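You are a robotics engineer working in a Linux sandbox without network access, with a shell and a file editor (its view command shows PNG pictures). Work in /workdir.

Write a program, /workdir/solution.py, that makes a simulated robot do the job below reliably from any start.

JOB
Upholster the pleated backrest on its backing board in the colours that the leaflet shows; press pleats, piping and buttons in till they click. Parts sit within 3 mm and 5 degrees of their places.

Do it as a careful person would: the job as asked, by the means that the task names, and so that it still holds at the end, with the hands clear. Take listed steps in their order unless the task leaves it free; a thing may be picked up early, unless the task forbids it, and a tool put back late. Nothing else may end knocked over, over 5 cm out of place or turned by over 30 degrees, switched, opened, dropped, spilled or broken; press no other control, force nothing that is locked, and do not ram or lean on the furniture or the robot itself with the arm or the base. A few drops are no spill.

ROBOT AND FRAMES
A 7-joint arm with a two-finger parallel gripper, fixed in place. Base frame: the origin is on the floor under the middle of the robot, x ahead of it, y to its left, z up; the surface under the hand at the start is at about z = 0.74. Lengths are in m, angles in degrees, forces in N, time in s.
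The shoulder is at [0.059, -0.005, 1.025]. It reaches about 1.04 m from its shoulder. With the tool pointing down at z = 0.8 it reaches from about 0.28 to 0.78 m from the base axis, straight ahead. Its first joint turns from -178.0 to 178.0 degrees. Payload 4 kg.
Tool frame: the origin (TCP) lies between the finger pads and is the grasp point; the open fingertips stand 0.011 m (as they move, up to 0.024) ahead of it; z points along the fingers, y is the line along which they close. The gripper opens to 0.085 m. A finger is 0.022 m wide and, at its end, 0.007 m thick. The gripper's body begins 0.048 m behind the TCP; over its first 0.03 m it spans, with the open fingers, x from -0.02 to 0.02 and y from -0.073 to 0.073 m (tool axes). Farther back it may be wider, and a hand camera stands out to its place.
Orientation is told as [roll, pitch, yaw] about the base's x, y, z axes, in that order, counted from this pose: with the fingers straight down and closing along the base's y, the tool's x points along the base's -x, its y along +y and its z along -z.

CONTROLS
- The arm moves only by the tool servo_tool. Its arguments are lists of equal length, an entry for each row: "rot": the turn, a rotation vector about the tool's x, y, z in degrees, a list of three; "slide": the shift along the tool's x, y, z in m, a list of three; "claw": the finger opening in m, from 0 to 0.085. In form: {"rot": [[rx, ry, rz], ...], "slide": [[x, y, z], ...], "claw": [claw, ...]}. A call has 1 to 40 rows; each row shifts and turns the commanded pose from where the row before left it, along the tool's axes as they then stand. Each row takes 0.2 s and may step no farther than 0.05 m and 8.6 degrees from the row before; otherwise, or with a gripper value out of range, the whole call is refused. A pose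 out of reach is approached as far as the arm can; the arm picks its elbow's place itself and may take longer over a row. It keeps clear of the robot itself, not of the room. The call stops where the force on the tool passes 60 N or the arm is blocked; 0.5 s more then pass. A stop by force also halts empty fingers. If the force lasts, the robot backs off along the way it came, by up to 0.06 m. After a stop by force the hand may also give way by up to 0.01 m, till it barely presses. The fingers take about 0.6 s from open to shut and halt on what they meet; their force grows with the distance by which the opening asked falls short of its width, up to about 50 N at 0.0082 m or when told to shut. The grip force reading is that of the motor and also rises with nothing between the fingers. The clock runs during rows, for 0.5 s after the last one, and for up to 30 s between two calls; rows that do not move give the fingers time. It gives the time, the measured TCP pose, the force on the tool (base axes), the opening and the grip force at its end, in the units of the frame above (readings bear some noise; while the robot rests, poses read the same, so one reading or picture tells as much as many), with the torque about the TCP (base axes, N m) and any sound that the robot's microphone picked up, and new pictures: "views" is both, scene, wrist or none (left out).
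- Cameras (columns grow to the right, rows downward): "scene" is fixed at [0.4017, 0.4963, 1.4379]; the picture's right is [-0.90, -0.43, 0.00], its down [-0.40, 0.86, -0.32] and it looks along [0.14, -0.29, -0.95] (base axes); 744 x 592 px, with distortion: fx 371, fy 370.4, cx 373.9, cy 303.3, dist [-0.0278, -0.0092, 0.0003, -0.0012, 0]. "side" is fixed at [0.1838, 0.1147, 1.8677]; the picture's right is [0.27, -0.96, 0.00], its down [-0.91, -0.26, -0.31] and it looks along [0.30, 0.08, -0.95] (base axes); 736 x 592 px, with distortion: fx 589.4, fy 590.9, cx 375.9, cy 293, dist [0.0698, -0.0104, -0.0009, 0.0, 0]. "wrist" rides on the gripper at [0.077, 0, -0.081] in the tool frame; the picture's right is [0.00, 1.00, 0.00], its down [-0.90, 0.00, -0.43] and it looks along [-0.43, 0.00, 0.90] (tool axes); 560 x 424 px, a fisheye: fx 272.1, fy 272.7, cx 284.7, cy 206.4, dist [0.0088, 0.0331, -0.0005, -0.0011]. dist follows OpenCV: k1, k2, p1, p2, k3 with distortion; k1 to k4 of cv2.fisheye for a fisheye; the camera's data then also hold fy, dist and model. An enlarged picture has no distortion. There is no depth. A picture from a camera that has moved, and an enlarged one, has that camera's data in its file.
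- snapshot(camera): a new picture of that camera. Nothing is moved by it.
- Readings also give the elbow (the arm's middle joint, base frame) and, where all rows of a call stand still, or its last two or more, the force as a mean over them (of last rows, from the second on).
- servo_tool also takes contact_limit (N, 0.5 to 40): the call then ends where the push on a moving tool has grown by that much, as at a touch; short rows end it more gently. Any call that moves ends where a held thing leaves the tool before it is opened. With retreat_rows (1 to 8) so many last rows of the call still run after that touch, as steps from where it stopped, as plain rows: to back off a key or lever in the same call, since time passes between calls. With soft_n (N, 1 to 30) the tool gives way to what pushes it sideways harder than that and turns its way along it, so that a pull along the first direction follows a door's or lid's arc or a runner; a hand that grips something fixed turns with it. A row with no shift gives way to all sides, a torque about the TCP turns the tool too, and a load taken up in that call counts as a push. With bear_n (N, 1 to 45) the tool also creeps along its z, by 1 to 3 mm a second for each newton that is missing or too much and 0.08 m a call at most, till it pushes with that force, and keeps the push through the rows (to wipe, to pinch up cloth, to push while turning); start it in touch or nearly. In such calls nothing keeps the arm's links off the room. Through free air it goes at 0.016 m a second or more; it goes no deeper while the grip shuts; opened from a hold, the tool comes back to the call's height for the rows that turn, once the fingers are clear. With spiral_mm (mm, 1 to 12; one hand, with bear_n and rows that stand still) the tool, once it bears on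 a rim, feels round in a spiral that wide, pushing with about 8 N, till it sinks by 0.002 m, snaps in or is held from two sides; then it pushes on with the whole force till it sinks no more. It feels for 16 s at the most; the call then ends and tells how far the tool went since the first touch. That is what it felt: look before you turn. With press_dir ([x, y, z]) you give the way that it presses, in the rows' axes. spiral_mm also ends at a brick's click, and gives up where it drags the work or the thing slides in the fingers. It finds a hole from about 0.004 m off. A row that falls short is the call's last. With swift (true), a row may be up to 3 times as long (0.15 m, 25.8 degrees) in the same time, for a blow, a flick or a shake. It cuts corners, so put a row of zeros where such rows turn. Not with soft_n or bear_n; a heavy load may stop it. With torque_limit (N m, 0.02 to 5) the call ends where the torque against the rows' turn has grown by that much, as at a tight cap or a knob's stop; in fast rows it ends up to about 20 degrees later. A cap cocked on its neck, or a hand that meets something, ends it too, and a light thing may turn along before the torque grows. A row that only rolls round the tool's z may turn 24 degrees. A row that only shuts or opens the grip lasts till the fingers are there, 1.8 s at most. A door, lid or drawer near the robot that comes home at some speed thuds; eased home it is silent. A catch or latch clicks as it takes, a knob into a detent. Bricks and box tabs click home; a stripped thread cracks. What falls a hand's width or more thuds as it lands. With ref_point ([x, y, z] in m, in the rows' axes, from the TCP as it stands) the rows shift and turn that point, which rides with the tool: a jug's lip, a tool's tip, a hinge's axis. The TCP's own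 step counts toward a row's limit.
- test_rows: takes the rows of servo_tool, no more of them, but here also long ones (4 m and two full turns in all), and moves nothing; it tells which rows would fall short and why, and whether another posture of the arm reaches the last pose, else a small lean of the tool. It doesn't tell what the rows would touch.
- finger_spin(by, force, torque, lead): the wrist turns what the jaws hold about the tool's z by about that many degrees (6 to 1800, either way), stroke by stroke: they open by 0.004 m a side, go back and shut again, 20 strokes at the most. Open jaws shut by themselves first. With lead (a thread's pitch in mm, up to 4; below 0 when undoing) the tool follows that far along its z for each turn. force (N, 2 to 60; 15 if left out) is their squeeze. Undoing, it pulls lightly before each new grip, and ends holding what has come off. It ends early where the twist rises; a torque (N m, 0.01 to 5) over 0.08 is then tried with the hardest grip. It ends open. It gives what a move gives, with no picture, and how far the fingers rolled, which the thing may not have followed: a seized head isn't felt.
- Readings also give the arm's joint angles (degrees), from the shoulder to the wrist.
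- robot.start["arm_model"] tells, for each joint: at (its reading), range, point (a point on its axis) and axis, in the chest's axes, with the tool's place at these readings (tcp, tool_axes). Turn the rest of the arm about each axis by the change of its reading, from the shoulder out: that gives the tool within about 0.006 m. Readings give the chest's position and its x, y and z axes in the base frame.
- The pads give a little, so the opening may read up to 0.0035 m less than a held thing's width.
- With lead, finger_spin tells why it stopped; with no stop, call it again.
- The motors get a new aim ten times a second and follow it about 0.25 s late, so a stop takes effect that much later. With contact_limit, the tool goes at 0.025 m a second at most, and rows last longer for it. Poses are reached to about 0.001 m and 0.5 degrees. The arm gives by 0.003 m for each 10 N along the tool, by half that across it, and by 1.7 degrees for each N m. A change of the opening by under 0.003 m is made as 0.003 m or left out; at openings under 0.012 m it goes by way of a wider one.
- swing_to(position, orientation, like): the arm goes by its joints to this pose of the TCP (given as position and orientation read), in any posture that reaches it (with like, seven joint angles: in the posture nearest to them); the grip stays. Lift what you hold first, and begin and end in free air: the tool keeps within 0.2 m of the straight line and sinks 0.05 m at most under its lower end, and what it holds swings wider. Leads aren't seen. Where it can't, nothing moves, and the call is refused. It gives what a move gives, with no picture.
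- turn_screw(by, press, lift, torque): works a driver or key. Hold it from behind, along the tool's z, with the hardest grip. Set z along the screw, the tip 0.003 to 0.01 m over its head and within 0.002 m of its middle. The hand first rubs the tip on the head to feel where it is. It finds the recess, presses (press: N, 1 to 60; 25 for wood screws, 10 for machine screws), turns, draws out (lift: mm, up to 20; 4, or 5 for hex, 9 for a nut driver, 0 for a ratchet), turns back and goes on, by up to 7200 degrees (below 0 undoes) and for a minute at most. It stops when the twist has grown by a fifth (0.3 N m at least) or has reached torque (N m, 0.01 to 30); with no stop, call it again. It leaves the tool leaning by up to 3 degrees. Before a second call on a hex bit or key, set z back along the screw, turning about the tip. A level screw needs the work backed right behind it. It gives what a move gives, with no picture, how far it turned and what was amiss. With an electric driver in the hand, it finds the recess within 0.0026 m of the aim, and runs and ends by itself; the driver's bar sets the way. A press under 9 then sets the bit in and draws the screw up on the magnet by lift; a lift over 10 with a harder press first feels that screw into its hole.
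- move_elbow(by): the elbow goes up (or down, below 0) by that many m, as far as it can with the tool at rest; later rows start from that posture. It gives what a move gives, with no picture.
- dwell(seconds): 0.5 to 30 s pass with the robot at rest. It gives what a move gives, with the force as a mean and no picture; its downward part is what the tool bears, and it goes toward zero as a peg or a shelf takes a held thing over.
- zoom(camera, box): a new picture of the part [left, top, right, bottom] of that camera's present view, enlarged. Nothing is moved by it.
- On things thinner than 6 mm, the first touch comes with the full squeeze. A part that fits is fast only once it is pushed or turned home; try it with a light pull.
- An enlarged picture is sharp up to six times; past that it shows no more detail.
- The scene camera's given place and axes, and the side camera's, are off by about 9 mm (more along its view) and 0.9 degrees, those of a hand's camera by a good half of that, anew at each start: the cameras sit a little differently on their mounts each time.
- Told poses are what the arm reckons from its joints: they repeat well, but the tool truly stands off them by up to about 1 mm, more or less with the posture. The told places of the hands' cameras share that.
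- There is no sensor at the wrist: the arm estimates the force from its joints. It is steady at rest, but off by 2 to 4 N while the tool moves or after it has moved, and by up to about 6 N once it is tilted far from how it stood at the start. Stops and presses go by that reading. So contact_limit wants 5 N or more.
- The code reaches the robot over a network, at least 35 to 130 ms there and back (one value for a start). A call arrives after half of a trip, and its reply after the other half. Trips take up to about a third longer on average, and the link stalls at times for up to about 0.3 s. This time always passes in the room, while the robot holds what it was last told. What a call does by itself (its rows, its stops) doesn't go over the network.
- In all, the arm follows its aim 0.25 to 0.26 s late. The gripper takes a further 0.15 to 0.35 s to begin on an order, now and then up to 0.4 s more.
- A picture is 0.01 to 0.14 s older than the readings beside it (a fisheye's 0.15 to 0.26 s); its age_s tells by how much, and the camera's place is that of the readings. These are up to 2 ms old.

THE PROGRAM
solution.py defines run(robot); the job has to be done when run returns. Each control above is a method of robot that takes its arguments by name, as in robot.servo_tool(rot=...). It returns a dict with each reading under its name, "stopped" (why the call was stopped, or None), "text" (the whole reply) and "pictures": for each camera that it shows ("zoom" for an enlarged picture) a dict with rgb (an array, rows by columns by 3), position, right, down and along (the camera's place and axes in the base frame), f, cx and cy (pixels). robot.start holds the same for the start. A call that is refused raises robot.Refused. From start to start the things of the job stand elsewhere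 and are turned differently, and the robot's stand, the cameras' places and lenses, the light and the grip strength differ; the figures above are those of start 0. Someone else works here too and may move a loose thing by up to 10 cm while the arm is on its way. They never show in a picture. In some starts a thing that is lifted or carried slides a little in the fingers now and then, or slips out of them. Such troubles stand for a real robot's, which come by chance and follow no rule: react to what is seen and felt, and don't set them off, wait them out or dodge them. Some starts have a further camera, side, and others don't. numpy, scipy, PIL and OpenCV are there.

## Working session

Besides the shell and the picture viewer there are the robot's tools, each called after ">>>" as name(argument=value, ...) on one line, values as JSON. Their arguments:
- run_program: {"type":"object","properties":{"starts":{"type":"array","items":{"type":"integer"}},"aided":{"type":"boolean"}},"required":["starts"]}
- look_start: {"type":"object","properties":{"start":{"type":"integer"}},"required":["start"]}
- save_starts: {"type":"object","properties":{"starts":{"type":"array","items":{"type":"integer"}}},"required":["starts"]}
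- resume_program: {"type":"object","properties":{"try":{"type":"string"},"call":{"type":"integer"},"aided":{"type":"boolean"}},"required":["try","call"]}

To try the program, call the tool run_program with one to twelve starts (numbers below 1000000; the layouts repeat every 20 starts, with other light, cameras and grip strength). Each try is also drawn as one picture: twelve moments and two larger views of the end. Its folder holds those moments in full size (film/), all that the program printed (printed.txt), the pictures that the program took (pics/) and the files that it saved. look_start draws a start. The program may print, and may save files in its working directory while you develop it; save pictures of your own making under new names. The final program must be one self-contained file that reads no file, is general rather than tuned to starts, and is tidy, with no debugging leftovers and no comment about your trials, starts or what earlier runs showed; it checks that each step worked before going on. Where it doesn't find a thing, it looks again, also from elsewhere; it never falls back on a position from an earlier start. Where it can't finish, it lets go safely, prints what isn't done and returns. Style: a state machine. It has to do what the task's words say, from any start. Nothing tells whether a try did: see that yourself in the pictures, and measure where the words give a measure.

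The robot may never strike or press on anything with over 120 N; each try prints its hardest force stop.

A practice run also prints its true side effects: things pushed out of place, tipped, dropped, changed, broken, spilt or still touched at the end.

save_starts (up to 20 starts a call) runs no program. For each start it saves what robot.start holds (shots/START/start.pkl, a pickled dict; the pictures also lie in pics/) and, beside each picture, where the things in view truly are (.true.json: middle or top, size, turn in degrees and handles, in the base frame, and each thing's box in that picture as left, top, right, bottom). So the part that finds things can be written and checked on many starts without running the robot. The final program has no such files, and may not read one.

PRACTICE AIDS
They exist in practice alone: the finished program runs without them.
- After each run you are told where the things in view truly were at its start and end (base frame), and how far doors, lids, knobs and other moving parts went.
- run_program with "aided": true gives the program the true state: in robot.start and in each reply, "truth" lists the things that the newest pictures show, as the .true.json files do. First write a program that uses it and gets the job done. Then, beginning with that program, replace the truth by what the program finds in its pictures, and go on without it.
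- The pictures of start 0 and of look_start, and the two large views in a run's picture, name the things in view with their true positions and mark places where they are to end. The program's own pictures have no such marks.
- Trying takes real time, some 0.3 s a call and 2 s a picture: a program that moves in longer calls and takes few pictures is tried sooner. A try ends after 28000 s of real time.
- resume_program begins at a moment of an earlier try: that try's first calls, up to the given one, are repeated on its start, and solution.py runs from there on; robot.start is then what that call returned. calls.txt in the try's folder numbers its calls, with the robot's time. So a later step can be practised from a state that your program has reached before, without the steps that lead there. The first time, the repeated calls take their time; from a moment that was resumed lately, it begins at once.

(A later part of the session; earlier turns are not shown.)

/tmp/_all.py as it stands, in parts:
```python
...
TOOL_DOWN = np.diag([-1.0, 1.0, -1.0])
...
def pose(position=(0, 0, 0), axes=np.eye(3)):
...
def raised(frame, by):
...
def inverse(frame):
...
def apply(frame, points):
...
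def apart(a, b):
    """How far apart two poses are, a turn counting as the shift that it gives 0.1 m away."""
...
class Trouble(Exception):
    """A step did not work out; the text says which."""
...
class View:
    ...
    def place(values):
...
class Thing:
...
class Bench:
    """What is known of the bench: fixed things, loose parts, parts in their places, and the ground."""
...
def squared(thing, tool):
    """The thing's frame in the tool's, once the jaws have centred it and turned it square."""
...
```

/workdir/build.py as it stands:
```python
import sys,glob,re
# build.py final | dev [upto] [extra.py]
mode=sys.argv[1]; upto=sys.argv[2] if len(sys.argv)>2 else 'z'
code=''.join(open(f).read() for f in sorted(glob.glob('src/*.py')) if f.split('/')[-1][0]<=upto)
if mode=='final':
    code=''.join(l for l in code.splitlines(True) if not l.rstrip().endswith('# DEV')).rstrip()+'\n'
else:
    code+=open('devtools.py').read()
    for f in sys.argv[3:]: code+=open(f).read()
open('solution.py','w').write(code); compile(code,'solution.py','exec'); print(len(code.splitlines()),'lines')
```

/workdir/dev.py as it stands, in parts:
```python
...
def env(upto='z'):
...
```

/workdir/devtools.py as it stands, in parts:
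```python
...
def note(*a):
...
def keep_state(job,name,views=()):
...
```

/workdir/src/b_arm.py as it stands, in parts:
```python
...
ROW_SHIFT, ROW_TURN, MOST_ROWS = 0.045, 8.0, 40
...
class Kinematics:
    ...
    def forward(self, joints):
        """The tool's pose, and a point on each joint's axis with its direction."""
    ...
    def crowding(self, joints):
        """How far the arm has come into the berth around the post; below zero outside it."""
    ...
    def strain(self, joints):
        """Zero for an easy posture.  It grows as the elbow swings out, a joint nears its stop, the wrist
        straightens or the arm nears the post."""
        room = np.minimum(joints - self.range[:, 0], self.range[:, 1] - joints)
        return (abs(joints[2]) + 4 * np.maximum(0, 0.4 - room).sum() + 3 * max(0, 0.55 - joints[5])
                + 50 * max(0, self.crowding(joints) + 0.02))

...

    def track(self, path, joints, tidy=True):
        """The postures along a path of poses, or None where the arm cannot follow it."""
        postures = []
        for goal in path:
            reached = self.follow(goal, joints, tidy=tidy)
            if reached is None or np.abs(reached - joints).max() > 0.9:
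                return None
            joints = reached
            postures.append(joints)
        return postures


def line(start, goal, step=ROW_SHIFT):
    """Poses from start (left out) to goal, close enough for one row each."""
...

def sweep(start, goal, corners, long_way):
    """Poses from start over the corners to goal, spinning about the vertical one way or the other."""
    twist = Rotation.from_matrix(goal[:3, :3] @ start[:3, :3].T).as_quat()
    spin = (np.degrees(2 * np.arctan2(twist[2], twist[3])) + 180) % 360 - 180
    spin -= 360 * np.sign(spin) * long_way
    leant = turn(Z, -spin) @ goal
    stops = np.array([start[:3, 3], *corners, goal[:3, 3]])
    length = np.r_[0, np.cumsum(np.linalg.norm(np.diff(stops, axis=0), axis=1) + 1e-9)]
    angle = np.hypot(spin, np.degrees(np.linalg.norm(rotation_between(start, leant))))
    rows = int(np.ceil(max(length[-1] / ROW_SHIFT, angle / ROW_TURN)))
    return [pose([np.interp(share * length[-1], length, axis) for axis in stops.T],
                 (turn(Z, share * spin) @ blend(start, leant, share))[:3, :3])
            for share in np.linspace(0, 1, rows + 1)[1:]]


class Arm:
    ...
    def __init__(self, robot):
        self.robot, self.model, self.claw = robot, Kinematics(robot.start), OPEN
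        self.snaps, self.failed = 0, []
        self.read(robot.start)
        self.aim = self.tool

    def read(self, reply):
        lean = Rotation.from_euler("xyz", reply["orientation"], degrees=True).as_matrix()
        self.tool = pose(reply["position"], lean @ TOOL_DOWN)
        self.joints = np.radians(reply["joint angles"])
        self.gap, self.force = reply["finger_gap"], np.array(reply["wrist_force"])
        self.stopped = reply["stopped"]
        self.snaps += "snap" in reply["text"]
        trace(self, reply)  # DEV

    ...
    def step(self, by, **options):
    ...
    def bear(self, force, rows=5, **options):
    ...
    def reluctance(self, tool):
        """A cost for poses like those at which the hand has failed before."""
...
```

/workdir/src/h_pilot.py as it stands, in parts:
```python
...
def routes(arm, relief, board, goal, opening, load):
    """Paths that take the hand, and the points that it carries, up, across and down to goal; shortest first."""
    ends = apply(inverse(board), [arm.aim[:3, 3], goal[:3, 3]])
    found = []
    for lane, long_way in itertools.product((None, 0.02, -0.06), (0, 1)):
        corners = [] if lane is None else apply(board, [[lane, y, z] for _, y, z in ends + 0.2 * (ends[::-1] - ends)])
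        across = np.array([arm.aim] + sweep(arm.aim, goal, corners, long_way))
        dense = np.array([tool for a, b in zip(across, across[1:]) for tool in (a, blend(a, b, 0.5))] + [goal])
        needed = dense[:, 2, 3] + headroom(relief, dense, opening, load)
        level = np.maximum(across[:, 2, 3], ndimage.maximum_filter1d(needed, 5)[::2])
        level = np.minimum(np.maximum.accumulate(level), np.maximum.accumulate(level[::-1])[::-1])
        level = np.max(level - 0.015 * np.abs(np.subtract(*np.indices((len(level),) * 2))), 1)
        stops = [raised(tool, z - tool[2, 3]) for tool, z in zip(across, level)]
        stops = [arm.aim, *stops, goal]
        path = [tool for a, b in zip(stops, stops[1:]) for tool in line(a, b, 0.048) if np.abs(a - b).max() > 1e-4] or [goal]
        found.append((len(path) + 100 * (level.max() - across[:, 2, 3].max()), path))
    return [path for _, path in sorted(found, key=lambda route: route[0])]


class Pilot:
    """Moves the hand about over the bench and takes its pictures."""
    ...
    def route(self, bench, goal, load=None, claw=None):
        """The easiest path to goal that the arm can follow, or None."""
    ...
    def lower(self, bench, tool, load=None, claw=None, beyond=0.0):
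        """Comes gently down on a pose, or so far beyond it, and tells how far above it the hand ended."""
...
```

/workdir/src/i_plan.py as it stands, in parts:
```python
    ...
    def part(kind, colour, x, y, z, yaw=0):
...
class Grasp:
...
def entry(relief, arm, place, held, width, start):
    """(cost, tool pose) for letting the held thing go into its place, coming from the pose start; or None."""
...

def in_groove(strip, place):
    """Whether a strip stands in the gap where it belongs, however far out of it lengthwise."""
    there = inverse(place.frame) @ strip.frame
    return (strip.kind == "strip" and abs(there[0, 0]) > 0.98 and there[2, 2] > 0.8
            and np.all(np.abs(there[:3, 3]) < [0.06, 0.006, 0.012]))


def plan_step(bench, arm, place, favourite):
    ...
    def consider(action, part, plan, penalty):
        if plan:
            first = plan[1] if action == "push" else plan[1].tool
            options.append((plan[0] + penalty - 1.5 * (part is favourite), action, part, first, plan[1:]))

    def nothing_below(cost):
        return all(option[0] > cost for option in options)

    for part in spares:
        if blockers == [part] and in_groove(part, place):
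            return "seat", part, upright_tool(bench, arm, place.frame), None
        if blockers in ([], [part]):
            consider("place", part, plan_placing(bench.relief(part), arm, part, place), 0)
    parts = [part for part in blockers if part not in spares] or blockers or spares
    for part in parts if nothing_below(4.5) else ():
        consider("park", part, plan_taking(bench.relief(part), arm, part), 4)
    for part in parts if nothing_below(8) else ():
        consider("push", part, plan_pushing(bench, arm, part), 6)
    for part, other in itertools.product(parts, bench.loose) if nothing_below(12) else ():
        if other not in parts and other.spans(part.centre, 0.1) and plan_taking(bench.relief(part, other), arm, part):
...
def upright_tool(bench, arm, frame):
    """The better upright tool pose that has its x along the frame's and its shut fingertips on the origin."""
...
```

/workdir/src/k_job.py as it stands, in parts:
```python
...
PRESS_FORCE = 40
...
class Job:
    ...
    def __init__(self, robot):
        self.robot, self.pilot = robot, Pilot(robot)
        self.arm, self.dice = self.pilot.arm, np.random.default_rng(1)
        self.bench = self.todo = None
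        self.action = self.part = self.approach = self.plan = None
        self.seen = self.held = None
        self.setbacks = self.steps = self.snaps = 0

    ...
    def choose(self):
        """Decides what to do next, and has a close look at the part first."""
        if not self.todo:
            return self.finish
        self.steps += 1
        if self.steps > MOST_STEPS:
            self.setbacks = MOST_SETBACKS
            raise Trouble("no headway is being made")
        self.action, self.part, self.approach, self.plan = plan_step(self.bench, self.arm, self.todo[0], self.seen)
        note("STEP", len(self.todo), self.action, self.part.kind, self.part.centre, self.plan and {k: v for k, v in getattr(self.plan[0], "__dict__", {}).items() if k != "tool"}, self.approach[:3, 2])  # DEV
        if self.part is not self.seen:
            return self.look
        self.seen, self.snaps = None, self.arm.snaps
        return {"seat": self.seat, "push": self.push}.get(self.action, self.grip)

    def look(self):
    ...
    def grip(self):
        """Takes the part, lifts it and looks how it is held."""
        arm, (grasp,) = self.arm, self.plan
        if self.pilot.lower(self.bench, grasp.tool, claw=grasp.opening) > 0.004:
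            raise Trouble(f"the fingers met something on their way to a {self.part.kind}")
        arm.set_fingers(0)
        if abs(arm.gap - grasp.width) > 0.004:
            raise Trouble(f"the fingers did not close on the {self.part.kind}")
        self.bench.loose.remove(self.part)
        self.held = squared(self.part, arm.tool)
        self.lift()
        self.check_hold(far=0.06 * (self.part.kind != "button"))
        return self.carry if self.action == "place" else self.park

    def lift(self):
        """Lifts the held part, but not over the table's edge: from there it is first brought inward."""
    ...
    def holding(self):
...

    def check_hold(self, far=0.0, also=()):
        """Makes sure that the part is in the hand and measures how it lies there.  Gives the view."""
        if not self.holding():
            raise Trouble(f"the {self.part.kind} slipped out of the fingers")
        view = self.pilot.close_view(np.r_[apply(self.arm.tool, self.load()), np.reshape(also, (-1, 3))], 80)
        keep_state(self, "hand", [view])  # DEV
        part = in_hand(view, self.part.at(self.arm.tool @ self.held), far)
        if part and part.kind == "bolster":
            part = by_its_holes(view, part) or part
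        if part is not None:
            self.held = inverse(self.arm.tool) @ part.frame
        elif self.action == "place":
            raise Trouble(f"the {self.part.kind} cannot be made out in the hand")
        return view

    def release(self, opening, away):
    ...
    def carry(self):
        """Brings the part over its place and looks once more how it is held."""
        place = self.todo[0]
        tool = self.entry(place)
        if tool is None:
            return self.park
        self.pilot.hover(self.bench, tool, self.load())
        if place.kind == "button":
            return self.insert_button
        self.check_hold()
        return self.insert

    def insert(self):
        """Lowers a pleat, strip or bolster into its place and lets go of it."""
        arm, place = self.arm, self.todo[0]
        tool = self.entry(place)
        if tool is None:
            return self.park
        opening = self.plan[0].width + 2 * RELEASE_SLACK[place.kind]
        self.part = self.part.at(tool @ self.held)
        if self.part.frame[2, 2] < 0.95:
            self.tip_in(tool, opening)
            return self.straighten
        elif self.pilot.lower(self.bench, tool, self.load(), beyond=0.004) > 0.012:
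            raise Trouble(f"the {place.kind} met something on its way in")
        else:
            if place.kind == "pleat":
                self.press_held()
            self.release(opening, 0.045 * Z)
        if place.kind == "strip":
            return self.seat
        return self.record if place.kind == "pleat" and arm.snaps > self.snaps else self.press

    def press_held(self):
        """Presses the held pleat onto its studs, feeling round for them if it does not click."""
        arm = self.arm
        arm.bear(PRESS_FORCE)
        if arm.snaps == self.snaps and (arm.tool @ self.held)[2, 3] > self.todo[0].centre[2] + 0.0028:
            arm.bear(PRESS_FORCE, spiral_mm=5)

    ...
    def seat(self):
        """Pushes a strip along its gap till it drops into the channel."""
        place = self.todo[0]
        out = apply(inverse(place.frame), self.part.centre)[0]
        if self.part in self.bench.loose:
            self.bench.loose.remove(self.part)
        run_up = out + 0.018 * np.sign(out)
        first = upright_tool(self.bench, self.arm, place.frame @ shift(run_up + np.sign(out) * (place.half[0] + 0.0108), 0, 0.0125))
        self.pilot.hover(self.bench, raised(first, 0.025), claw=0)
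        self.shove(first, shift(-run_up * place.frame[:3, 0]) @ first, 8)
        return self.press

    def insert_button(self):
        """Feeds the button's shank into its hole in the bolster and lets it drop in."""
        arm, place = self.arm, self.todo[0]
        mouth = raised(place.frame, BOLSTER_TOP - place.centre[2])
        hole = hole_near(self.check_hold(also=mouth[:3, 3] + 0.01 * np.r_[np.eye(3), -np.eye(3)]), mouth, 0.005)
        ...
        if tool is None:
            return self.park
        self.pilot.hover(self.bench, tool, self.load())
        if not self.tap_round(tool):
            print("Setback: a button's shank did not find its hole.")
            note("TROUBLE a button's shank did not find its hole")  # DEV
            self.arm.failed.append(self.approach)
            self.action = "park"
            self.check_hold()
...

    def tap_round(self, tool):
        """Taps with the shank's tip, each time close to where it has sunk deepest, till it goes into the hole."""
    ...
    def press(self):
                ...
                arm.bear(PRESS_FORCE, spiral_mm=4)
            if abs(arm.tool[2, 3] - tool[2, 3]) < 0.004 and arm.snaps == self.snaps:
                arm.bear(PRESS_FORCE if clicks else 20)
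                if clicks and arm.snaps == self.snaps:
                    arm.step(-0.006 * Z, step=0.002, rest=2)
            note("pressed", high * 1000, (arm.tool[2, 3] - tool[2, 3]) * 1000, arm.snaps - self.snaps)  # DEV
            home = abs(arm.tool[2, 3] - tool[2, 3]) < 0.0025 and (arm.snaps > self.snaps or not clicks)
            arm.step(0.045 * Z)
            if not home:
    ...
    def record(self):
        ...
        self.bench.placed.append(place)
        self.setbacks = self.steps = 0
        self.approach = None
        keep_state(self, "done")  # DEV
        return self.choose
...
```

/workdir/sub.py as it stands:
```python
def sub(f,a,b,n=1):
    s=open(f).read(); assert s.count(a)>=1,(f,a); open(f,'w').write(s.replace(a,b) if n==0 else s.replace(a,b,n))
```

```bash
cd /workdir && python3 - <<'E'
from sub import sub
sub('src/b_arm.py','''        return (abs(joints[2]) + 4 * np.maximum(0, 0.4 - room).sum() + 3 * max(0, 0.55 - joints[5])
                + 50 * max(0, self.crowding(joints) + 0.02))''','''        return (abs(joints[2]) + 4 * np.maximum(0, 0.4 - room).sum() + 10 * max(0, 0.2 - room.min())
                + 3 * max(0, 0.55 - joints[5]) + 50 * max(0, self.crowding(joints) + 0.02))''')
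sub('src/b_arm.py','''    def track(self, path''','''    def arc(self, joints, goal):
        """Poses to goal along which all joints turn evenly; none if it is out of reach."""
        posture = self.posture(goal)
        if posture is None:
            return []
        rows = int(np.degrees(np.linalg.norm(posture - joints)) / (ROW_TURN - 1))
        return [self.forward(between)[0] for between in np.linspace(joints, posture, rows + 2)[1:-1]] + [goal]

    def track(self, path''')
sub('src/h_pilot.py','''    found = []
    for lane, long_way in itertools.product((None, 0.02, -0.06), (0, 1)):
        corners = [] if lane is None else apply(board, [[lane, y, z] for _, y, z in ends + 0.2 * (ends[::-1] - ends)])
        across = np.array([arm.aim] + sweep(arm.aim, goal, corners, long_way))
''','''    lanes = [[]] + [apply(board, [[x, y, z] for _, y, z in ends + 0.2 * (ends[::-1] - ends)]) for x in (0.02, -0.06)]
    ways = [sweep(arm.aim, goal, corners, long_way) for corners in lanes for long_way in (0, 1)]
    found = []
    for way in filter(None, ways + [arm.model.arc(arm.joints, goal)]):
        across = np.array([arm.aim] + way)
''')
E
cat > t34.py <<'E'
# replay the routes that had no way
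import dev,pickle,glob,re,sys,time
globals().update(dev.env('k'))
exec(open('t24.py').read().split('\n',3)[3].split('\nif ')[0].split('\nfor ')[0]) if 0 else None
def state(run,k):
    d=pickle.load(open(glob.glob(f'{run}/k{k:03d}_*.pkl')[0],'rb')); b=Bench(d['frame']); b.table=d['table']; b.ground=np.kron(d['ground'],np.ones((5,5),np.float32))
    for kk,c,f,s in d['things']: (b.stands if c=='wood' else b.loose).append(Thing(kk,c,f))
    b.placed=[Thing(*t[:3]) for t in d['placed']]
    return d,b
def parse(l):
    m=re.match(r'   > t\S+ (\[.*?\]) (\[.*?\]) F.* gap (\S+) q(\[.*?\])',l); p,o,g,q=map(eval,m.groups())
    return pose(p,Rotation.from_euler('xyz',o,degrees=True).as_matrix()@TOOL_DOWN),g,np.radians(q)
for run in sorted(glob.glob('runs/02[69]_*')+glob.glob('runs/03*')):
    L=open(run+'/log.txt').read().split('\n'); k=0
    for i,l in enumerate(L):
        if l.startswith('keep'): k=int(l.split()[1])
        if l.startswith('=='): st=l[3:]
        if l.startswith('SWING True'):
            T,g,q=parse([x for x in L[:i] if x.startswith('   >')][-1]); miss=float(l.split()[2])
            nxt=[parse(x) for x in L[i:i+40] if x.startswith('   >')][:12]
            G=min(nxt,key=lambda n:abs(apart(n[0],T)-miss))
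            d,b=state(run,k)
            class R: start=pickle.load(open(run+'/k001_survey.pkl','rb'))['start']
            P=Pilot(R); P.arm.tool=P.arm.aim=T; P.arm.joints=q; P.arm.gap=g
            load=apply(d['held'],Thing(*d['part'][:3]).points) if st in('carry','park') else None
            t0=time.time(); path=P.route(b,G[0],load)
            info=''
            if path:
                ps=P.arm.model.track(path,q); info=f'rows {len(path)} top {max(p[2,3] for p in path):.2f} strain {max(map(P.arm.model.strain,ps)):.1f} end {np.degrees(ps[-1]).round()}'
            print(run[5:],st,round(abs(apart(G[0],T)-miss),3),info,round(time.time()-t0,1))
E
OMP_NUM_THREADS=1 python3 t34.py
```

```text
026_start28 seat 0.0 rows 83 top 0.85 strain 0.3 end [ -21.   52.    6.   65.   -5.   63. -153.] 0.6
026_start28 look 0.001 rows 41 top 0.90 strain 0.2 end [-43.  67.  -6.  43.  21.  43. 150.] 0.5
026_start28 carry 0.0 rows 45 top 0.85 strain 0.1 end [ -54.   73.    1.   49.  -55.   89. -124.] 0.6
026_start29 carry 0.001 rows 85 top 0.90 strain 0.1 end [ 29.  65.  -2.  68.  46.  84. 129.] 0.6
026_start29 look 0.129 rows 8 top 1.05 strain 1.0 end [ -3.  13. -19.  91.   4.  77. 161.] 0.2
026_start30 seat 0.0 rows 66 top 0.84 strain 0.2 end [ -21.   60.    6.   48.   -5.   72. -154.] 0.5
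026_start32 carry 0.0 rows 89 top 0.95 strain 0.8 end [ 27.  73.   1.  46.  43.  91. 142.] 0.6
029_start31 seat 0.0 rows 65 top 0.85 strain 0.3 end [  24.   63.    6.   41.   -5.   76. -156.] 0.6
029_start31 seat 0.0 rows 66 top 0.85 strain 0.1 end [  18.   69.    2.   27.   -2.   84. -152.] 0.4
029_start40 seat 0.001 rows 67 top 0.84 strain 0.6 end [  31.   59.   10.   50.   -9.   71. -158.] 0.5
029_start40 seat 0.001 rows 64 top 0.85 strain 0.3 end [  24.   63.    5.   42.   -5.   76. -155.] 0.6
029_start49 carry 0.0 rows 85 top 0.90 strain 0.1 end [ 29.  63.  -2.  68.  46.  86. 130.] 0.6
030_start34 straighten 0.0 rows 78 top 0.85 strain 0.3 end [  28.   55.    9.   61.   -9.   64. -154.] 0.6
030_start35 straighten 0.0 rows 34 top 0.83 strain 0.1 end [-4. 55.  1. 62. -1. 64.  6.] 0.5
030_start60 look 0.0 rows 15 top 0.85 strain 0.3 end [ -28.   72.   -5.   31.  -20.   59. -123.] 0.4
030_start60 grip 0.0 rows 26 top 0.83 strain 0.2 end [-28.  74.  -4.  26. -21.  62.  57.] 0.5
030_start60 seat 0.0 rows 50 top 0.83 strain 2.8 end [  32.   59.   11.   50.  -10.   72. -158.] 0.5
030_start60 straighten 0.001 rows 46 top 0.84 strain 0.3 end [  23.   56.    6.   57.   -6.   68. -153.] 0.5
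030_start60 grip 0.0 rows 24 top 0.83 strain 0.1 end [-6. 61. -5. 49. 17. 58. 41.] 0.4
030_start60 insert 0.013 rows 12 top 0.83 strain 2.8 end [  -2.   65.    6.   51.    7.   53. -135.] 0.3
030_start60 recover 0.0 rows 13 top 0.92 strain 3.4 end [  -2.   61.    5.   49.    7.   58. -134.] 0.4
030_start60 straighten 0.0 rows 66 top 0.84 strain 0.1 end [  17.   62.    3.   46.   -3.   73. -150.] 0.5
```

```bash
cd /workdir && cat src/f_find.py src/e_things.py
```

```text
# ---------------------------------------------------------------------------------------------
# Finding things in pictures taken from above
# ---------------------------------------------------------------------------------------------

KIT = [("holder", "wood", 1), ("rack", "wood", 1), ("bolster", "white", 2), ("pleat", "white", 2), ("pleat", "teal", 2),
       ("pleat", "blue", 1), ("strip", "red", 4), ("button", "blue", 6)]
SEEN_AS = {"holder": (0.124, 0.068, 0.048), "rack": (0.324, 0.068, 0.006), "bolster": (0.3, 0.05, 0.028),
           "pleat": (0.14, 0.046, 0.026), "strip": (0.134, 0.013, 0.015), "button": (0.018, 0.016, 0.013)}
BENCH_X, BENCH_Y = (-0.32, 0.36), (-0.75, 0.7)
PLEAT_TOP, HOLDER_TOP, BOLSTER_TOP = 0.788, 0.790, 0.792


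def slant(view, point):
    return angle_between(view.camera[:3, 3] - point, Z)


def views_of(views, point, most=3):
    """The views that show this point best."""
    showing = [view for view in views if view.sample(view.layers["sight"], point[None, None])[0, 0] > 0.5
               and slant(view, point) < 50]
    return sorted(showing, key=lambda view: slant(view, point))[:most]


def on_level(view, point, z):
    """Where the line of sight through point meets the height z."""
    eye = view.camera[:3, 3]
    return eye + (point - eye) * (z - eye[2]) / (point[2] - eye[2])


def patches(view, board, kind, colour, hidden):
    """Places where this view shows a patch of the kind's size and colour: (score, level frame), best first."""
    length, width, height = SEEN_AS[kind]
    cell = 0.002 if width < 0.02 else 0.004
    under = apply(inverse(board), view.camera[:3, 3])
    xs = np.arange(max(BENCH_X[0], under[0] - 0.32), min(BENCH_X[1], under[0] + 0.32), cell)
    ys = np.arange(max(BENCH_Y[0], under[1] - 0.32), min(BENCH_Y[1], under[1] + 0.32), cell)
    points = plane(board, xs, ys, TABLE_Z + height - BOARD_Z)
    sight = view.sample(view.layers["sight"] * (1 - hidden), points)
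    fill = view.sample(view.layers[colour], points) * sight
    half = int((length / 2 + 0.02) / cell)
    around = grid(*[np.arange(-half, half + 1) * cell] * 2)
    step = 90 if kind == "button" else 4 if width / length < 0.25 else 7.5
    scores = []
    for yaw in np.arange(0, 180, step):
        beyond = (np.abs(around @ turn(Z, yaw)[:2, :2]) - [length / 2, width / 2])
        core, near = np.float32(beyond.max(-1) < -0.001), beyond.max(-1) < 0.014
        ends, sides = np.float32(near & (beyond[..., 0] > 0.006)), np.float32(near & (beyond[..., 1] > 0.006))
        kernel = core / core.sum() - 0.6 * sides / sides.sum() - 0.3 * ends / ends.sum()
        scores.append(cv2.filter2D(fill, -1, kernel) + 0.3 * cv2.filter2D(1 - sight, -1, core / core.sum()))
    score, yaws = np.max(scores, 0), np.argmax(scores, 0) * step
    peaks = np.argwhere((score > 0.45) & (score == ndimage.maximum_filter(score, int(max(0.9 * width, 0.014) / cell))))
    found = [(score[i, j], shift(points[i, j]) @ pose(axes=board[:3, :3]) @ turn(Z, yaws[i, j])) for i, j in peaks]
    return sorted(found, key=lambda patch: -patch[0])[:12]


def shank_headings(views, head):
    """The two likeliest headings of a white shank that lies from this head."""
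    angles = np.radians(np.arange(0, 360, 4))
    along = np.column_stack([np.cos(angles), np.sin(angles), 0 * angles])
    spokes = head + along[:, None] * np.arange(0.013, 0.048, 0.002)[:, None]
    aside = 0.006 * np.cross(Z, along)[:, None]
    ridge = sum(np.maximum(0, view.sample(view.layers["white"], spokes) - np.minimum(
        *[view.sample(view.layers["white"], spokes + side * aside) for side in (-1, 1)])).mean(1)
        + np.maximum(0, view.sample(view.layers["white"], spokes) - np.maximum(
            *[view.sample(view.layers["white"], spokes + side * aside) for side in (-1, 1)])).mean(1) for view in views)
    peaks = np.flatnonzero(ridge == ndimage.maximum_filter1d(ridge, 9, mode="wrap"))
    return np.degrees(angles[sorted(peaks, key=lambda k: -ridge[k])[:2]])


def attitudes(kind, views, centre):
    """The ways in which a thing of this kind may rest, as turns from its upright."""
    if kind == "button":
        return [turn(Z, yaw) @ turn(Y, -81) for yaw in shank_headings(views, centre)]
    return [turn(X, roll) for roll in {"strip": (0, 84, -84), "pleat": (0, 90, -90)}.get(kind, (0,))]


def levels_on(thing):
    return {round(cloud[:, 2].max(), 3) for cloud in thing.clouds()[:2 if thing.colour == "wood" else 1]}


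def guesses(view, views, kind, colour, patch, bench):
    """The things that a patch may be, resting on the table or on what is known to lie there."""
    height = SEEN_AS[kind][2]
    levels = {TABLE_Z} | {level for thing in bench.things() if thing.kind != "leaflet" for level in levels_on(thing)
                          if thing.spans(on_level(view, patch[:3, 3], level + height), 0.004)}
    for level in [TABLE_Z] if colour == "wood" else levels:
        centre = on_level(view, patch[:3, 3], level + height)
        if level == TABLE_Z and any(stand.kind == "rack" and stand.spans(centre, -0.003) for stand in bench.stands):
            continue
        for attitude in attitudes(kind, views, centre):
            thing = Thing(kind, colour, shift(centre) @ (np.eye(4) if kind == "button" else pose(axes=patch[:3, :3])) @ attitude)
            thing = thing.resting_on(level)
            seen = thing.clouds()[0].mean(0)
            yield thing.at(shift(on_level(view, centre, seen[2]) - seen) @ thing.frame)
        if kind == "button" and level > PLEAT_TOP:
            yield Thing(kind, colour, shift(on_level(view, centre, level + 0.005)))


def level_axes(thing):
    return frame_from(thing.centre, thing.frame[:3, 0] + 1e-3 * thing.frame[:3, 2], Z)[:3, :3]


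def slide_fit(views, thing, reach=0.008):
    """The thing fitted to the views at much the same height and lean."""
    lying = thing.kind == "button" and thing.frame[2, 2] < 0.9
    return fit(views, thing, (10, 10, 0.3, 0.5, 0.5, 10 if lying else 5), level_axes(thing), reach)


def evidence(views, thing):
    """How many outline points speak for the thing, less those against it; and the share in its best view."""
    marks = [support(view, thing) for view in views]
    return sum((mark - 0.35).sum() for mark in marks), max((mark.sum() / max(len(mark), 30) for mark in marks), default=0)


def best_fit(views, guesses):
    """The guess that fits best, allowed to lean or to lie higher where the views clearly say so."""
    thing = max((slide_fit(views, guess) for guess in guesses),
                key=lambda thing: evidence(views, thing)[0] - 500 * thing.centre[2])
    if len(views) > 1 and thing.colour != "wood":
        spread = (6, 6, 5, 15, 15, 15) if thing.kind == "button" else (10, 10, 5, 12, 4, 5)
        leaning = fit(views, thing, spread, level_axes(thing), 0.006)
        if evidence(views, leaning)[0] > 1.1 * evidence(views, thing)[0] + 3:
            return leaning
    return thing


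def own_share(view, thing, others):
    """How much of the thing's main piece shows its colour in this view and is not one of the others."""
    area = view.cover(thing.clouds()[:1], 0) * view.layers["sight"]
    free = 1 - view.cover([other.clouds()[0] for other in others], 0)
    return (area * free * view.layers[thing.colour]).sum() / (area.sum() + 20)


def find_things(views, bench, kind, colour):
    """The things of this kind and colour that the views show besides the known ones, clearest first."""
    same = [thing for thing in bench.things() if thing.colour == colour or thing.kind == "leaflet"]
    candidates = []
    for view in views:
        hidden = view.cover([thing.clouds()[0] for thing in same], 1)
        candidates += [(score - slant(view, patch[:3, 3]) / 100, view, patch)
                       for score, patch in patches(view, bench.frame, kind, colour, hidden)]
    found = []
    for _, view, patch in sorted(candidates, key=lambda candidate: -candidate[0]):
        taken = view.cover([thing.clouds()[0] for thing in same + [thing for share, thing in found if share > 0.7]], 1)
        showing = views_of(views, patch[:3, 3])
        if not showing or slant(view, patch[:3, 3]) > 45 or view.sample(taken, patch[None, None, :3, 3])[0, 0] > 0.5:
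            continue
        thing = best_fit(showing, guesses(view, showing, kind, colour, patch, bench))
        share = evidence(showing, thing)[1]
        if share > 0.42:
            found.append((share, thing))
    things = []
    for share, thing in sorted(found, key=lambda pair: -pair[0]):
        shares = [own_share(view, thing, things + same) for view in views_of(views, thing.centre)]
        if max(shares, default=0) > 0.55:
            thing.share = share
            things.append(thing)
    return things


# ---------------------------------------------------------------------------------------------
# The things on the bench.  A part's z axis is its upright as it sits on the board; a long
# part's x axis runs along it; a button's origin is the middle of its head's rim.
# ---------------------------------------------------------------------------------------------

class Piece:
    """A convex piece of one colour."""

    def __init__(self, colour, points):
        self.colour, self.points = colour, np.reshape(points, (-1, 3))
        self.low, self.high = self.points.min(0), self.points.max(0)


def block(colour, size, centre=(0, 0, 0), rounding=0.0):
    octant = np.array([unit(step) for step in itertools.product(range(5), repeat=3) if sum(step) == 4])
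    corner = np.array(size) / 2 - rounding + rounding * (octant if rounding else octant[:1])
    return Piece(colour, [corner * signs + centre for signs in itertools.product((-1, 1), repeat=3)])


def lathe(colour, *rings):
    angles = np.radians(np.arange(0, 360, 12))
    return Piece(colour, [[[radius * np.cos(a), radius * np.sin(a), z] for a in angles] for radius, z in rings])


@functools.lru_cache(None)
def shape_of(kind, colour):
    if kind == "pleat":
        return [block(colour, (0.14, 0.046, 0.03), (0, 0, 0.003), 0.011), block(None, (0.136, 0.042, 0.006), (0, 0, -0.015))]
    if kind == "bolster":
        return [block(colour, (0.3, 0.05, 0.034), (0, 0, 0.003), 0.011), block(None, (0.296, 0.046, 0.006), (0, 0, -0.017))]
    if kind == "strip":
        return [block(colour, (0.134, 0.013, 0.013), (0, 0, 0.01), 0.004), block("grey", (0.134, 0.008, 0.02), (0, 0, -0.0065))]
    if kind == "button":
        return [lathe(colour, (0.011, -0.004), (0.011, 0.003), (0.0085, 0.006), (0.004, 0.0077)),
                lathe("white", (0.003, -0.004), (0.003, -0.049), (0.0015, -0.052))]
    if kind == "holder":
        return [block(colour, (0.124, 0.068, 0.05))]
    if kind == "rack":
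        return [block(colour, (0.328, 0.068, 0.006))] + [
            block(None, (0.14, 0.0145, 0.005), (x, y, 0.0055)) for x in (-0.086, 0.086) for y in (-0.022, 0.022)]
    if kind == "leaflet":
        return [Piece(colour, skin([[[[x, y, z] for x in xs] for y in (-0.214, 0.214)]
                                    for z, xs in ((0, (0, 0.34)), (0.29, (0.165, 0.175)))], 0.03))]
    return [block(colour, (*2 * BOARD_HALF, 0.012), (0, 0, -0.006)), block(None, (0.14, 0.26, 0.005), (0, 0, 0.0025))] + [
        block(None, (0.008, 0.008, 0.006), (x, y, 0.003)) for x in (-0.098, 0.098) for y in (-0.13, 0.13)] + [
        block(None, (0.036, 0.022, 0.018), (x, y, -0.003)) for x in (-0.088, 0.088) for y in (-0.165, 0.165)]


class Thing:
    def __init__(self, kind, colour, frame):
        self.kind, self.colour, self.frame = kind, colour, frame
        self.pieces = shape_of(kind, colour)
        self.half = (self.pieces[0].high - self.pieces[0].low) / 2
        self.points = np.concatenate([skin(grid(*zip(piece.low, piece.high)), 0.012) for piece in self.pieces])

    def at(self, frame):
        moved = copy.copy(self)
        moved.frame = frame
        return moved

    def clouds(self):
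        return [apply(self.frame, piece.points) for piece in self.pieces]

    def heights(self):
        """The heights of its lowest and its highest point."""
        z = np.concatenate(self.clouds())[:, 2]
        return z.min(), z.max()

    def resting_on(self, level):
        return self.at(raised(self.frame, level - self.heights()[0]))

    def spans(self, point, margin):
        """Whether the point lies over or under the main piece, or within the margin of that."""
        rim = cv2.convexHull(np.float32(self.clouds()[0][:, :2]))
        return cv2.pointPolygonTest(rim, (float(point[0]), float(point[1])), True) > -margin

    def like(self, other):
        return (self.kind, self.colour) == (other.kind, other.colour)

    @property
    def centre(self):
        return self.frame[:3, 3]


def outlines(view, thing, count=48):
    """For each coloured piece: its colour, points on its outline in this view, and their outward directions."""
    eye = view.camera[:3, 3]
    screen = inverse(frame_from(eye, view.camera[:3, 0], thing.centre - eye))
    result, front = [], None
    for piece, cloud in zip(thing.pieces, thing.clouds()):
        seen = apply(screen, cloud)
        if piece.colour is None or seen[:, 2].min() < 0.005:
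            continue
        flat = np.float32(seen[:, :2] / seen[:, 2:])
        ring = cv2.convexHull(flat, returnPoints=False).ravel()
        ring = np.r_[ring, ring[0]]
        length = np.r_[0, np.cumsum(np.linalg.norm(np.diff(cloud[ring], axis=0), axis=1) ** 0.8)]
        marks = (np.arange(count) + 0.5) / count * length[-1]
        points = np.column_stack([np.interp(marks, length, axis) for axis in cloud[ring].T])
        along = np.diff(cloud[ring], axis=0)[np.searchsorted(length, marks) - 1]
        outward = np.cross(along, points - eye)
        outward /= np.linalg.norm(outward, axis=1, keepdims=True) + 1e-12
        if front is None:
            front, shown = flat[ring], np.ones(count, bool)
        else:
            seen = apply(screen, points)
            shown = np.array([cv2.pointPolygonTest(front, (float(x / z), float(y / z)), True) * z < -0.001
                              for x, y, z in seen])
        result.append((piece.colour, points[shown], outward[shown]))
    return result


def drops(profiles):
    """By how much each row falls from three samples to the next three."""
    total = np.pad(np.cumsum(profiles, 1), ((0, 0), (1, 0)))
    return (2 * total[:, 3:-3] - total[:, :-6] - total[:, 6:]) / 3


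def find_edges(view, thing, reach):
    """Rows of: an outline point, its outward direction, how far out the picture's edge lies, that
    edge's clarity from 0 to 1, and a pixel's size there."""
    rows = [np.zeros((0, 9))]
    for colour, points, outward in outlines(view, thing):
        pixel = np.linalg.norm(points - view.camera[:3, 3], axis=1) / view.focal[0]
        if len(points):
            width = max(0.001, 1.6 * pixel.mean(), reach / 5)
            half = int(np.ceil(3 * reach / width)) + 1
            steps = (np.arange(-half - 3, half + 3) + 0.5) * width / 3
            across = points[:, None] + outward[:, None] * steps[:, None]
            drop = drops(view.sample(view.layers[colour], across))
            if "light" in view.layers:
                drop = np.maximum(drop, np.tanh(np.abs(drops(view.sample(view.layers["light"], across)))))
            sight = view.sample(view.layers["sight"], across)
            drop *= ndimage.minimum_filter1d(sight, 8, 1)[:, 3:-2] > 0.9
            offsets = np.arange(-half, half + 1) * width / 3
            best = np.argmax((drop * np.exp(-0.7 * (offsets / reach) ** 2))[:, 1:-1], 1) + 1
            before, peak, after = (drop[np.arange(len(best)), best + k] for k in (-1, 0, 1))
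            fine = np.clip((after - before) / (2 * np.maximum(2 * peak - before - after, 0.02)), -1, 1)
            found = np.column_stack([points, outward, offsets[best] + fine * width / 3, np.clip(peak, 0, 1), pixel])
            rows.append(found[sight[:, half:half + 6].min(1) > 0.9])
    return np.concatenate(rows)


def support(view, thing):
    """For each outline point in sight, from 0 to 1, how well the picture bears it out."""
    offset, clarity, pixel = find_edges(view, thing, 0.003)[:, 6:].T
    return ramp(clarity, 0.15, 0.5) * ramp(np.abs(offset) / (0.0008 + pixel), 1.6, 0.8)


def fit(views, thing, spread, axes=np.eye(3), reach=0.01):
    """The thing moved so that its outline lies on the edges in these views.  spread tells how far
    it may plausibly be off, along (mm) and about (degrees) the three given axes."""
    spread = np.r_[np.array(spread[:3]) / 1000, np.radians(spread[3:])]
    anchor, step, fitted = pose(thing.centre, axes), np.zeros(6), thing
    for within in np.maximum(reach * np.array([1, 1, 0.6, 0.35, 0.2, 0.1, 0.1]), 0.002):
        edges = np.concatenate([find_edges(view, fitted, within) for view in views])
        points, outward, (offset, clarity, pixel) = edges[:, :3], edges[:, 3:6], edges[:, 6:].T
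        slopes = np.hstack([outward @ axes, np.cross(points - fitted.centre, outward) @ axes])
        change = np.zeros(6)
        for tolerance in (within, within / 2, within / 4):
            weight = clarity ** 2 / (0.0005 + pixel) ** 2 / (1 + ((offset - slopes @ change) / (tolerance + pixel / 2)) ** 2) ** 2
            change = np.linalg.solve(slopes.T * weight @ slopes + np.diag(spread ** -2),
                                     slopes.T * weight @ offset - step / spread ** 2)
        step += change
        fitted = thing.at(anchor @ nudge(step) @ inverse(anchor) @ thing.frame)
    return fitted
```

```bash
cd /workdir && python3 - <<'E'
from sub import sub
sub('src/b_arm.py','''        return [self.forward(between)[0] for between in np.linspace(joints, posture, rows + 2)[1:-1]] + [goal]
''','''        return through([self.forward(between)[0] for between in np.linspace(joints, posture, rows + 2)[:-1]] + [goal])
''')
sub('src/b_arm.py','''def sweep(start''','''def through(stops, step=ROW_SHIFT):
    """Poses from the first stop (left out) through all the others."""
    return [tool for a, b in zip(stops, stops[1:]) if apart(a, b) > 1e-4 for tool in line(a, b, step)] or [stops[-1]]


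def sweep(start''')
sub('src/h_pilot.py','''        stops = [raised(tool, z - tool[2, 3]) for tool, z in zip(across, level)]
        stops = [arm.aim, *stops, goal]
        path = [tool for a, b in zip(stops, stops[1:]) for tool in line(a, b, 0.048) if np.abs(a - b).max() > 1e-4] or [goal]
''','''        path = through([arm.aim, *(raised(tool, z - tool[2, 3]) for tool, z in zip(across, level)), goal], 0.048)
''')
sub('src/i_plan.py','''def in_groove(strip, place):
    """Whether a strip stands in the gap where it belongs, however far out of it lengthwise."""
    there = inverse(place.frame) @ strip.frame
    return (strip.kind == "strip" and abs(there[0, 0]) > 0.98 and there[2, 2] > 0.8
            and np.all(np.abs(there[:3, 3]) < [0.06, 0.006, 0.012]))
''','''def has_landed(part, place):
    """Whether the part only needs pressing home; a strip may still stick out of its gap lengthwise."""
    there = inverse(place.frame) @ part.frame
    slack = {"strip": (0.06, 0.01, 0.012), "button": (0.004, 0.015, 0.012)}.get(part.kind, (0.002, 0.003, 0.007))
    askew = abs(there[1, 0]) * part.half[0]
    return there[2, 2] > 0.8 and np.all(np.abs(there[:3, 3]) + askew * Y < slack)
''')
sub('src/i_plan.py','''            first = plan[1] if action == "push" else plan[1].tool
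''','''            first = plan[1].tool if isinstance(plan[1], Grasp) else plan[1]
''')
sub('src/i_plan.py','''        if blockers == [part] and in_groove(part, place):
            return "seat", part, upright_tool(bench, arm, place.frame), None
''','''        if blockers == [part] and has_landed(part, place):
            tool = upright_tool(bench, arm, place.frame)
            consider("settle", part, (3 * arm.reluctance(tool), tool), -2)
''')
K='src/k_job.py'
sub(K,'''        self.seen, self.snaps = None, self.arm.snaps
        return {"seat": self.seat, "push": self.push}.get(self.action, self.grip)
''','''        self.seen = None
        return {"settle": self.settle, "push": self.push}.get(self.action, self.grip)
''')
sub(K,'''        self.held = squared(self.part, arm.tool)
        self.lift()
''','''        self.held = squared(self.part, arm.tool)
        self.lift()
        arm.clicked = False
''')
sub(K,'''    def check_hold(self, far=0.0, also=()):
        """Makes sure that the part is in the hand and measures how it lies there.  Gives the view."""
        if not self.holding():
            raise Trouble(f"the {self.part.kind} slipped out of the fingers")
''','''    def check_gap(self):
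        if not self.holding():
            raise Trouble(f"the {self.part.kind} slipped out of the fingers")

    def check_hold(self, far=0.0, also=()):
        """Makes sure that the part is in the hand and measures how it lies there.  Gives the view."""
        self.check_gap()
''')
sub(K,'''        if not self.holding():
            raise Trouble(f"the {self.part.kind} slipped out of the fingers")
        self.release(opening, 0.03 * Z)
''','''        self.check_gap()
        self.release(opening, 0.03 * Z)
''')
sub(K,'''        elif self.pilot.lower(self.bench, tool, self.load(), beyond=0.004) > 0.012:
            raise Trouble(f"the {place.kind} met something on its way in")
        else:
            if place.kind == "pleat":
                self.press_held()
            self.release(opening, 0.045 * Z)
        if place.kind == "strip":
            return self.seat
        return self.record if place.kind == "pleat" and arm.snaps > self.snaps else self.press
''','''        short = self.pilot.lower(self.bench, tool, self.load(), beyond=0.004)
        self.check_gap()
        if short > 0.012:
            raise Trouble(f"the {place.kind} met something on its way in")
        if place.kind == "pleat":
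            self.press_held()
        self.release(opening, 0.045 * Z)
        return self.seat if place.kind == "strip" else self.press

    def settle(self):
        """Goes on with a part that is found lying in its place."""
        self.bench.loose.remove(self.part)
        return self.seat if self.part.kind == "strip" else self.press
''')
sub(K,'''        arm, place = self.arm, self.todo[0]
        tool = self.entry(place)
        if tool is None:
            return self.park
        opening''','''        place = self.todo[0]
        tool = self.entry(place)
        if tool is None:
            return self.park
        opening''')
sub(K,"if arm.snaps == self.snaps and (arm.tool @ self.held)","if not arm.clicked and (arm.tool @ self.held)")
sub(K,'''        if self.part in self.bench.loose:
            self.bench.loose.remove(self.part)
''','')
sub(K,'''            if abs(arm.tool[2, 3] - tool[2, 3]) < 0.004 and arm.snaps == self.snaps:
                arm.bear(PRESS_FORCE if clicks else 20)
                if clicks and arm.snaps == self.snaps:
                    arm.step(-0.006 * Z, step=0.002, rest=2)
            note("pressed", high * 1000, (arm.tool[2, 3] - tool[2, 3]) * 1000, arm.snaps - self.snaps)  # DEV
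            home = abs(arm.tool[2, 3] - tool[2, 3]) < 0.0025 and (arm.snaps > self.snaps or not clicks)
''','''            if abs(arm.tool[2, 3] - tool[2, 3]) < 0.004 and (high > 0.0008 or not arm.clicked):
                arm.bear(PRESS_FORCE if clicks else 20)
                if clicks and not arm.clicked:
                    arm.step(-0.006 * Z, step=0.002, rest=2)
            note("pressed", place.kind, high * 1000, (arm.tool[2, 3] - tool[2, 3]) * 1000, arm.clicked)  # DEV
            home = abs(arm.tool[2, 3] - tool[2, 3]) < 0.0025 and (arm.clicked or not clicks or high < 0.0008)
''')
sub(K,'''        self.approach = None
        keep_state(self, "done")''','''        self.approach, self.arm.clicked = None, False
        keep_state(self, "done")''')
sub(K,"self.setbacks = self.steps = self.snaps = 0","self.setbacks = self.steps = 0")
sub(K,'''        if not self.tap_round(tool):
            print("Setback: a button's shank did not find its hole.")
            note("TROUBLE a button's shank did not find its hole")  # DEV
            self.arm.failed.append(self.approach)
''','''        if not self.tap_round(tool):
            note("TROUBLE a button's shank did not find its hole")  # DEV
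            arm.failed.append(self.approach)
''')
sub('src/b_arm.py',"self.snaps, self.failed = 0, []","self.clicked, self.failed = False, []")
sub('src/b_arm.py','''self.snaps += "snap" in reply["text"]''','''self.clicked |= "snap" in reply["text"]''')
E
grep -n "snaps" src/*.py resume.py mock.py; OMP_NUM_THREADS=1 python3 t34.py | awk '{print $2,$4,$5}' | tr '\n' ';'; cat t29.py
```

```text
src/h_pilot.py:134:        return self.develop(View(self.robot.snapshot(camera="wrist")["pictures"]["wrist"], self.arm.tool, self.arm.gap))
src/k_job.py:42:            pictures = [self.robot.snapshot(camera=name)["pictures"][name] for name in self.robot.start["pictures"]]
mock.py:19:    def snapshot(s,camera): return s.out(pictures={camera:s.start['pictures'][camera]})
seat rows 83;look rows 41;carry rows 45;carry rows 85;look rows 8;seat rows 67;carry rows 89;seat rows 65;seat rows 66;seat rows 68;seat rows 64;carry rows 85;straighten rows 78;straighten rows 34;look rows 15;grip rows 26;seat rows 50;straighten rows 46;grip rows 24;insert rows 12;recover rows 13;straighten rows 66;# planner Monte Carlo: stand of layout i, parts of layout j.  t29.py kind seed n  (failures -> v/hard_kind_seed.pkl)
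import dev,pickle,sys,time
globals().update(dev.env('k'))
def make(i,j,kind,seed):
    rng=np.random.default_rng(seed)
    a,src=dev.load_bench(globals(),f'syn_start{i}'),dev.load_bench(globals(),f'syn_start{j}'); arm=dev.arm_of(globals(),i)
    b=Bench(a.frame); b.table,b.ground=src.table,src.ground.copy(); L,_=ndimage.label(b.ground>.741); b.ground[(np.bincount(L.ravel())<1800)[L]]=.74; M=a.frame@inverse(src.frame)
    b.stands=[t.at(M@t.frame) for t in src.stands]; P=places(b.frame,['white','teal','blue','teal','white'])
    first=next(k for k,p in enumerate(P) if p.kind==kind); b.placed,todo=P[:first],[p for p in P if p.kind==kind]
    left={p.kind for p in P[first:]}
    b.loose=[t.at(M@t.frame) for t in src.loose if t.kind in left]
    for n,t in enumerate(b.loose):
        if t.kind==kind=='button' and t.heights()[0]<0.742:
            for _ in range(5):
                m=t.at(shift(*rng.normal(0,.003,2),0)@turn_about(apply(t.frame,SHANK_TIP),Z,rng.normal(0,10))@t.frame); pts=apply(m.frame,t.points)
                if (b.relief(t).under(np.concatenate(m.clouds()),0.001)<0.743).all() and b.edge_room(m.centre)>0.004 and b.edge_room(apply(m.frame,[0,0,-.03]))>0: b.loose[n]=m; break
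    return b,arm,todo
def uv(b,t): return ','.join(str(int(x)) for x in apply(inverse(b.frame),t.centre)[:2]*1000)
def play(b,arm,todo,most=14):
    out=''; todo=list(todo)
    for _ in range(most):
        C=[t for t in b.loose if todo and t.like(todo[0])]
        if not C: return out,True
        try: act,t,first,plan=plan_step(b,arm,todo[0],None)
        except Trouble: return out+' FAIL '+' '.join(f'{uv(b,t)} r{np.linalg.norm(t.centre[:2]):.2f}' for t in C),False
        if act=='push': b.loose[b.loose.index(t)]=plan[2]; out+=f' push({uv(b,t)}>{uv(b,plan[2])})'; continue
        g=plan[0]; out+=('.' if act=='place' else 'p') if g.cost<4 and t.like(todo[0]) else f' {act}{"" if t.like(todo[0]) else t.kind}(w{g.width*1000:.0f}s{g.skew}c{g.cost:.1f})'
        b.loose.remove(t)
        if t.like(todo[0]): b.placed.append(todo.pop(0))
    return out+' LOOP',False
if __name__=='__main__':
    kind,seed,n=sys.argv[1],int(sys.argv[2]),int(sys.argv[3]); rng=np.random.default_rng(seed); hard=[]; T=time.time()
    for k in range(n):
        i,j=(int(x) for x in rng.integers(0,20,2)); t0=time.time()
        out,ok=play(*make(i,j,kind,k))
        if len(out)>6: print((i,j,k),f'{time.time()-t0:.0f}s',out,flush=True)
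        if not ok: hard.append((i,j,k))
    print(len(hard),'of',n,hard,round(time.time()-T))
```

```bash
cd /workdir && python3 build.py dev && (OMP_NUM_THREADS=1 nohup python3 t29.py strip 11 80 > v/mc_strip11.txt 2>&1 &) ; sleep 1; echo started
```

```text
2185 lines
started
```

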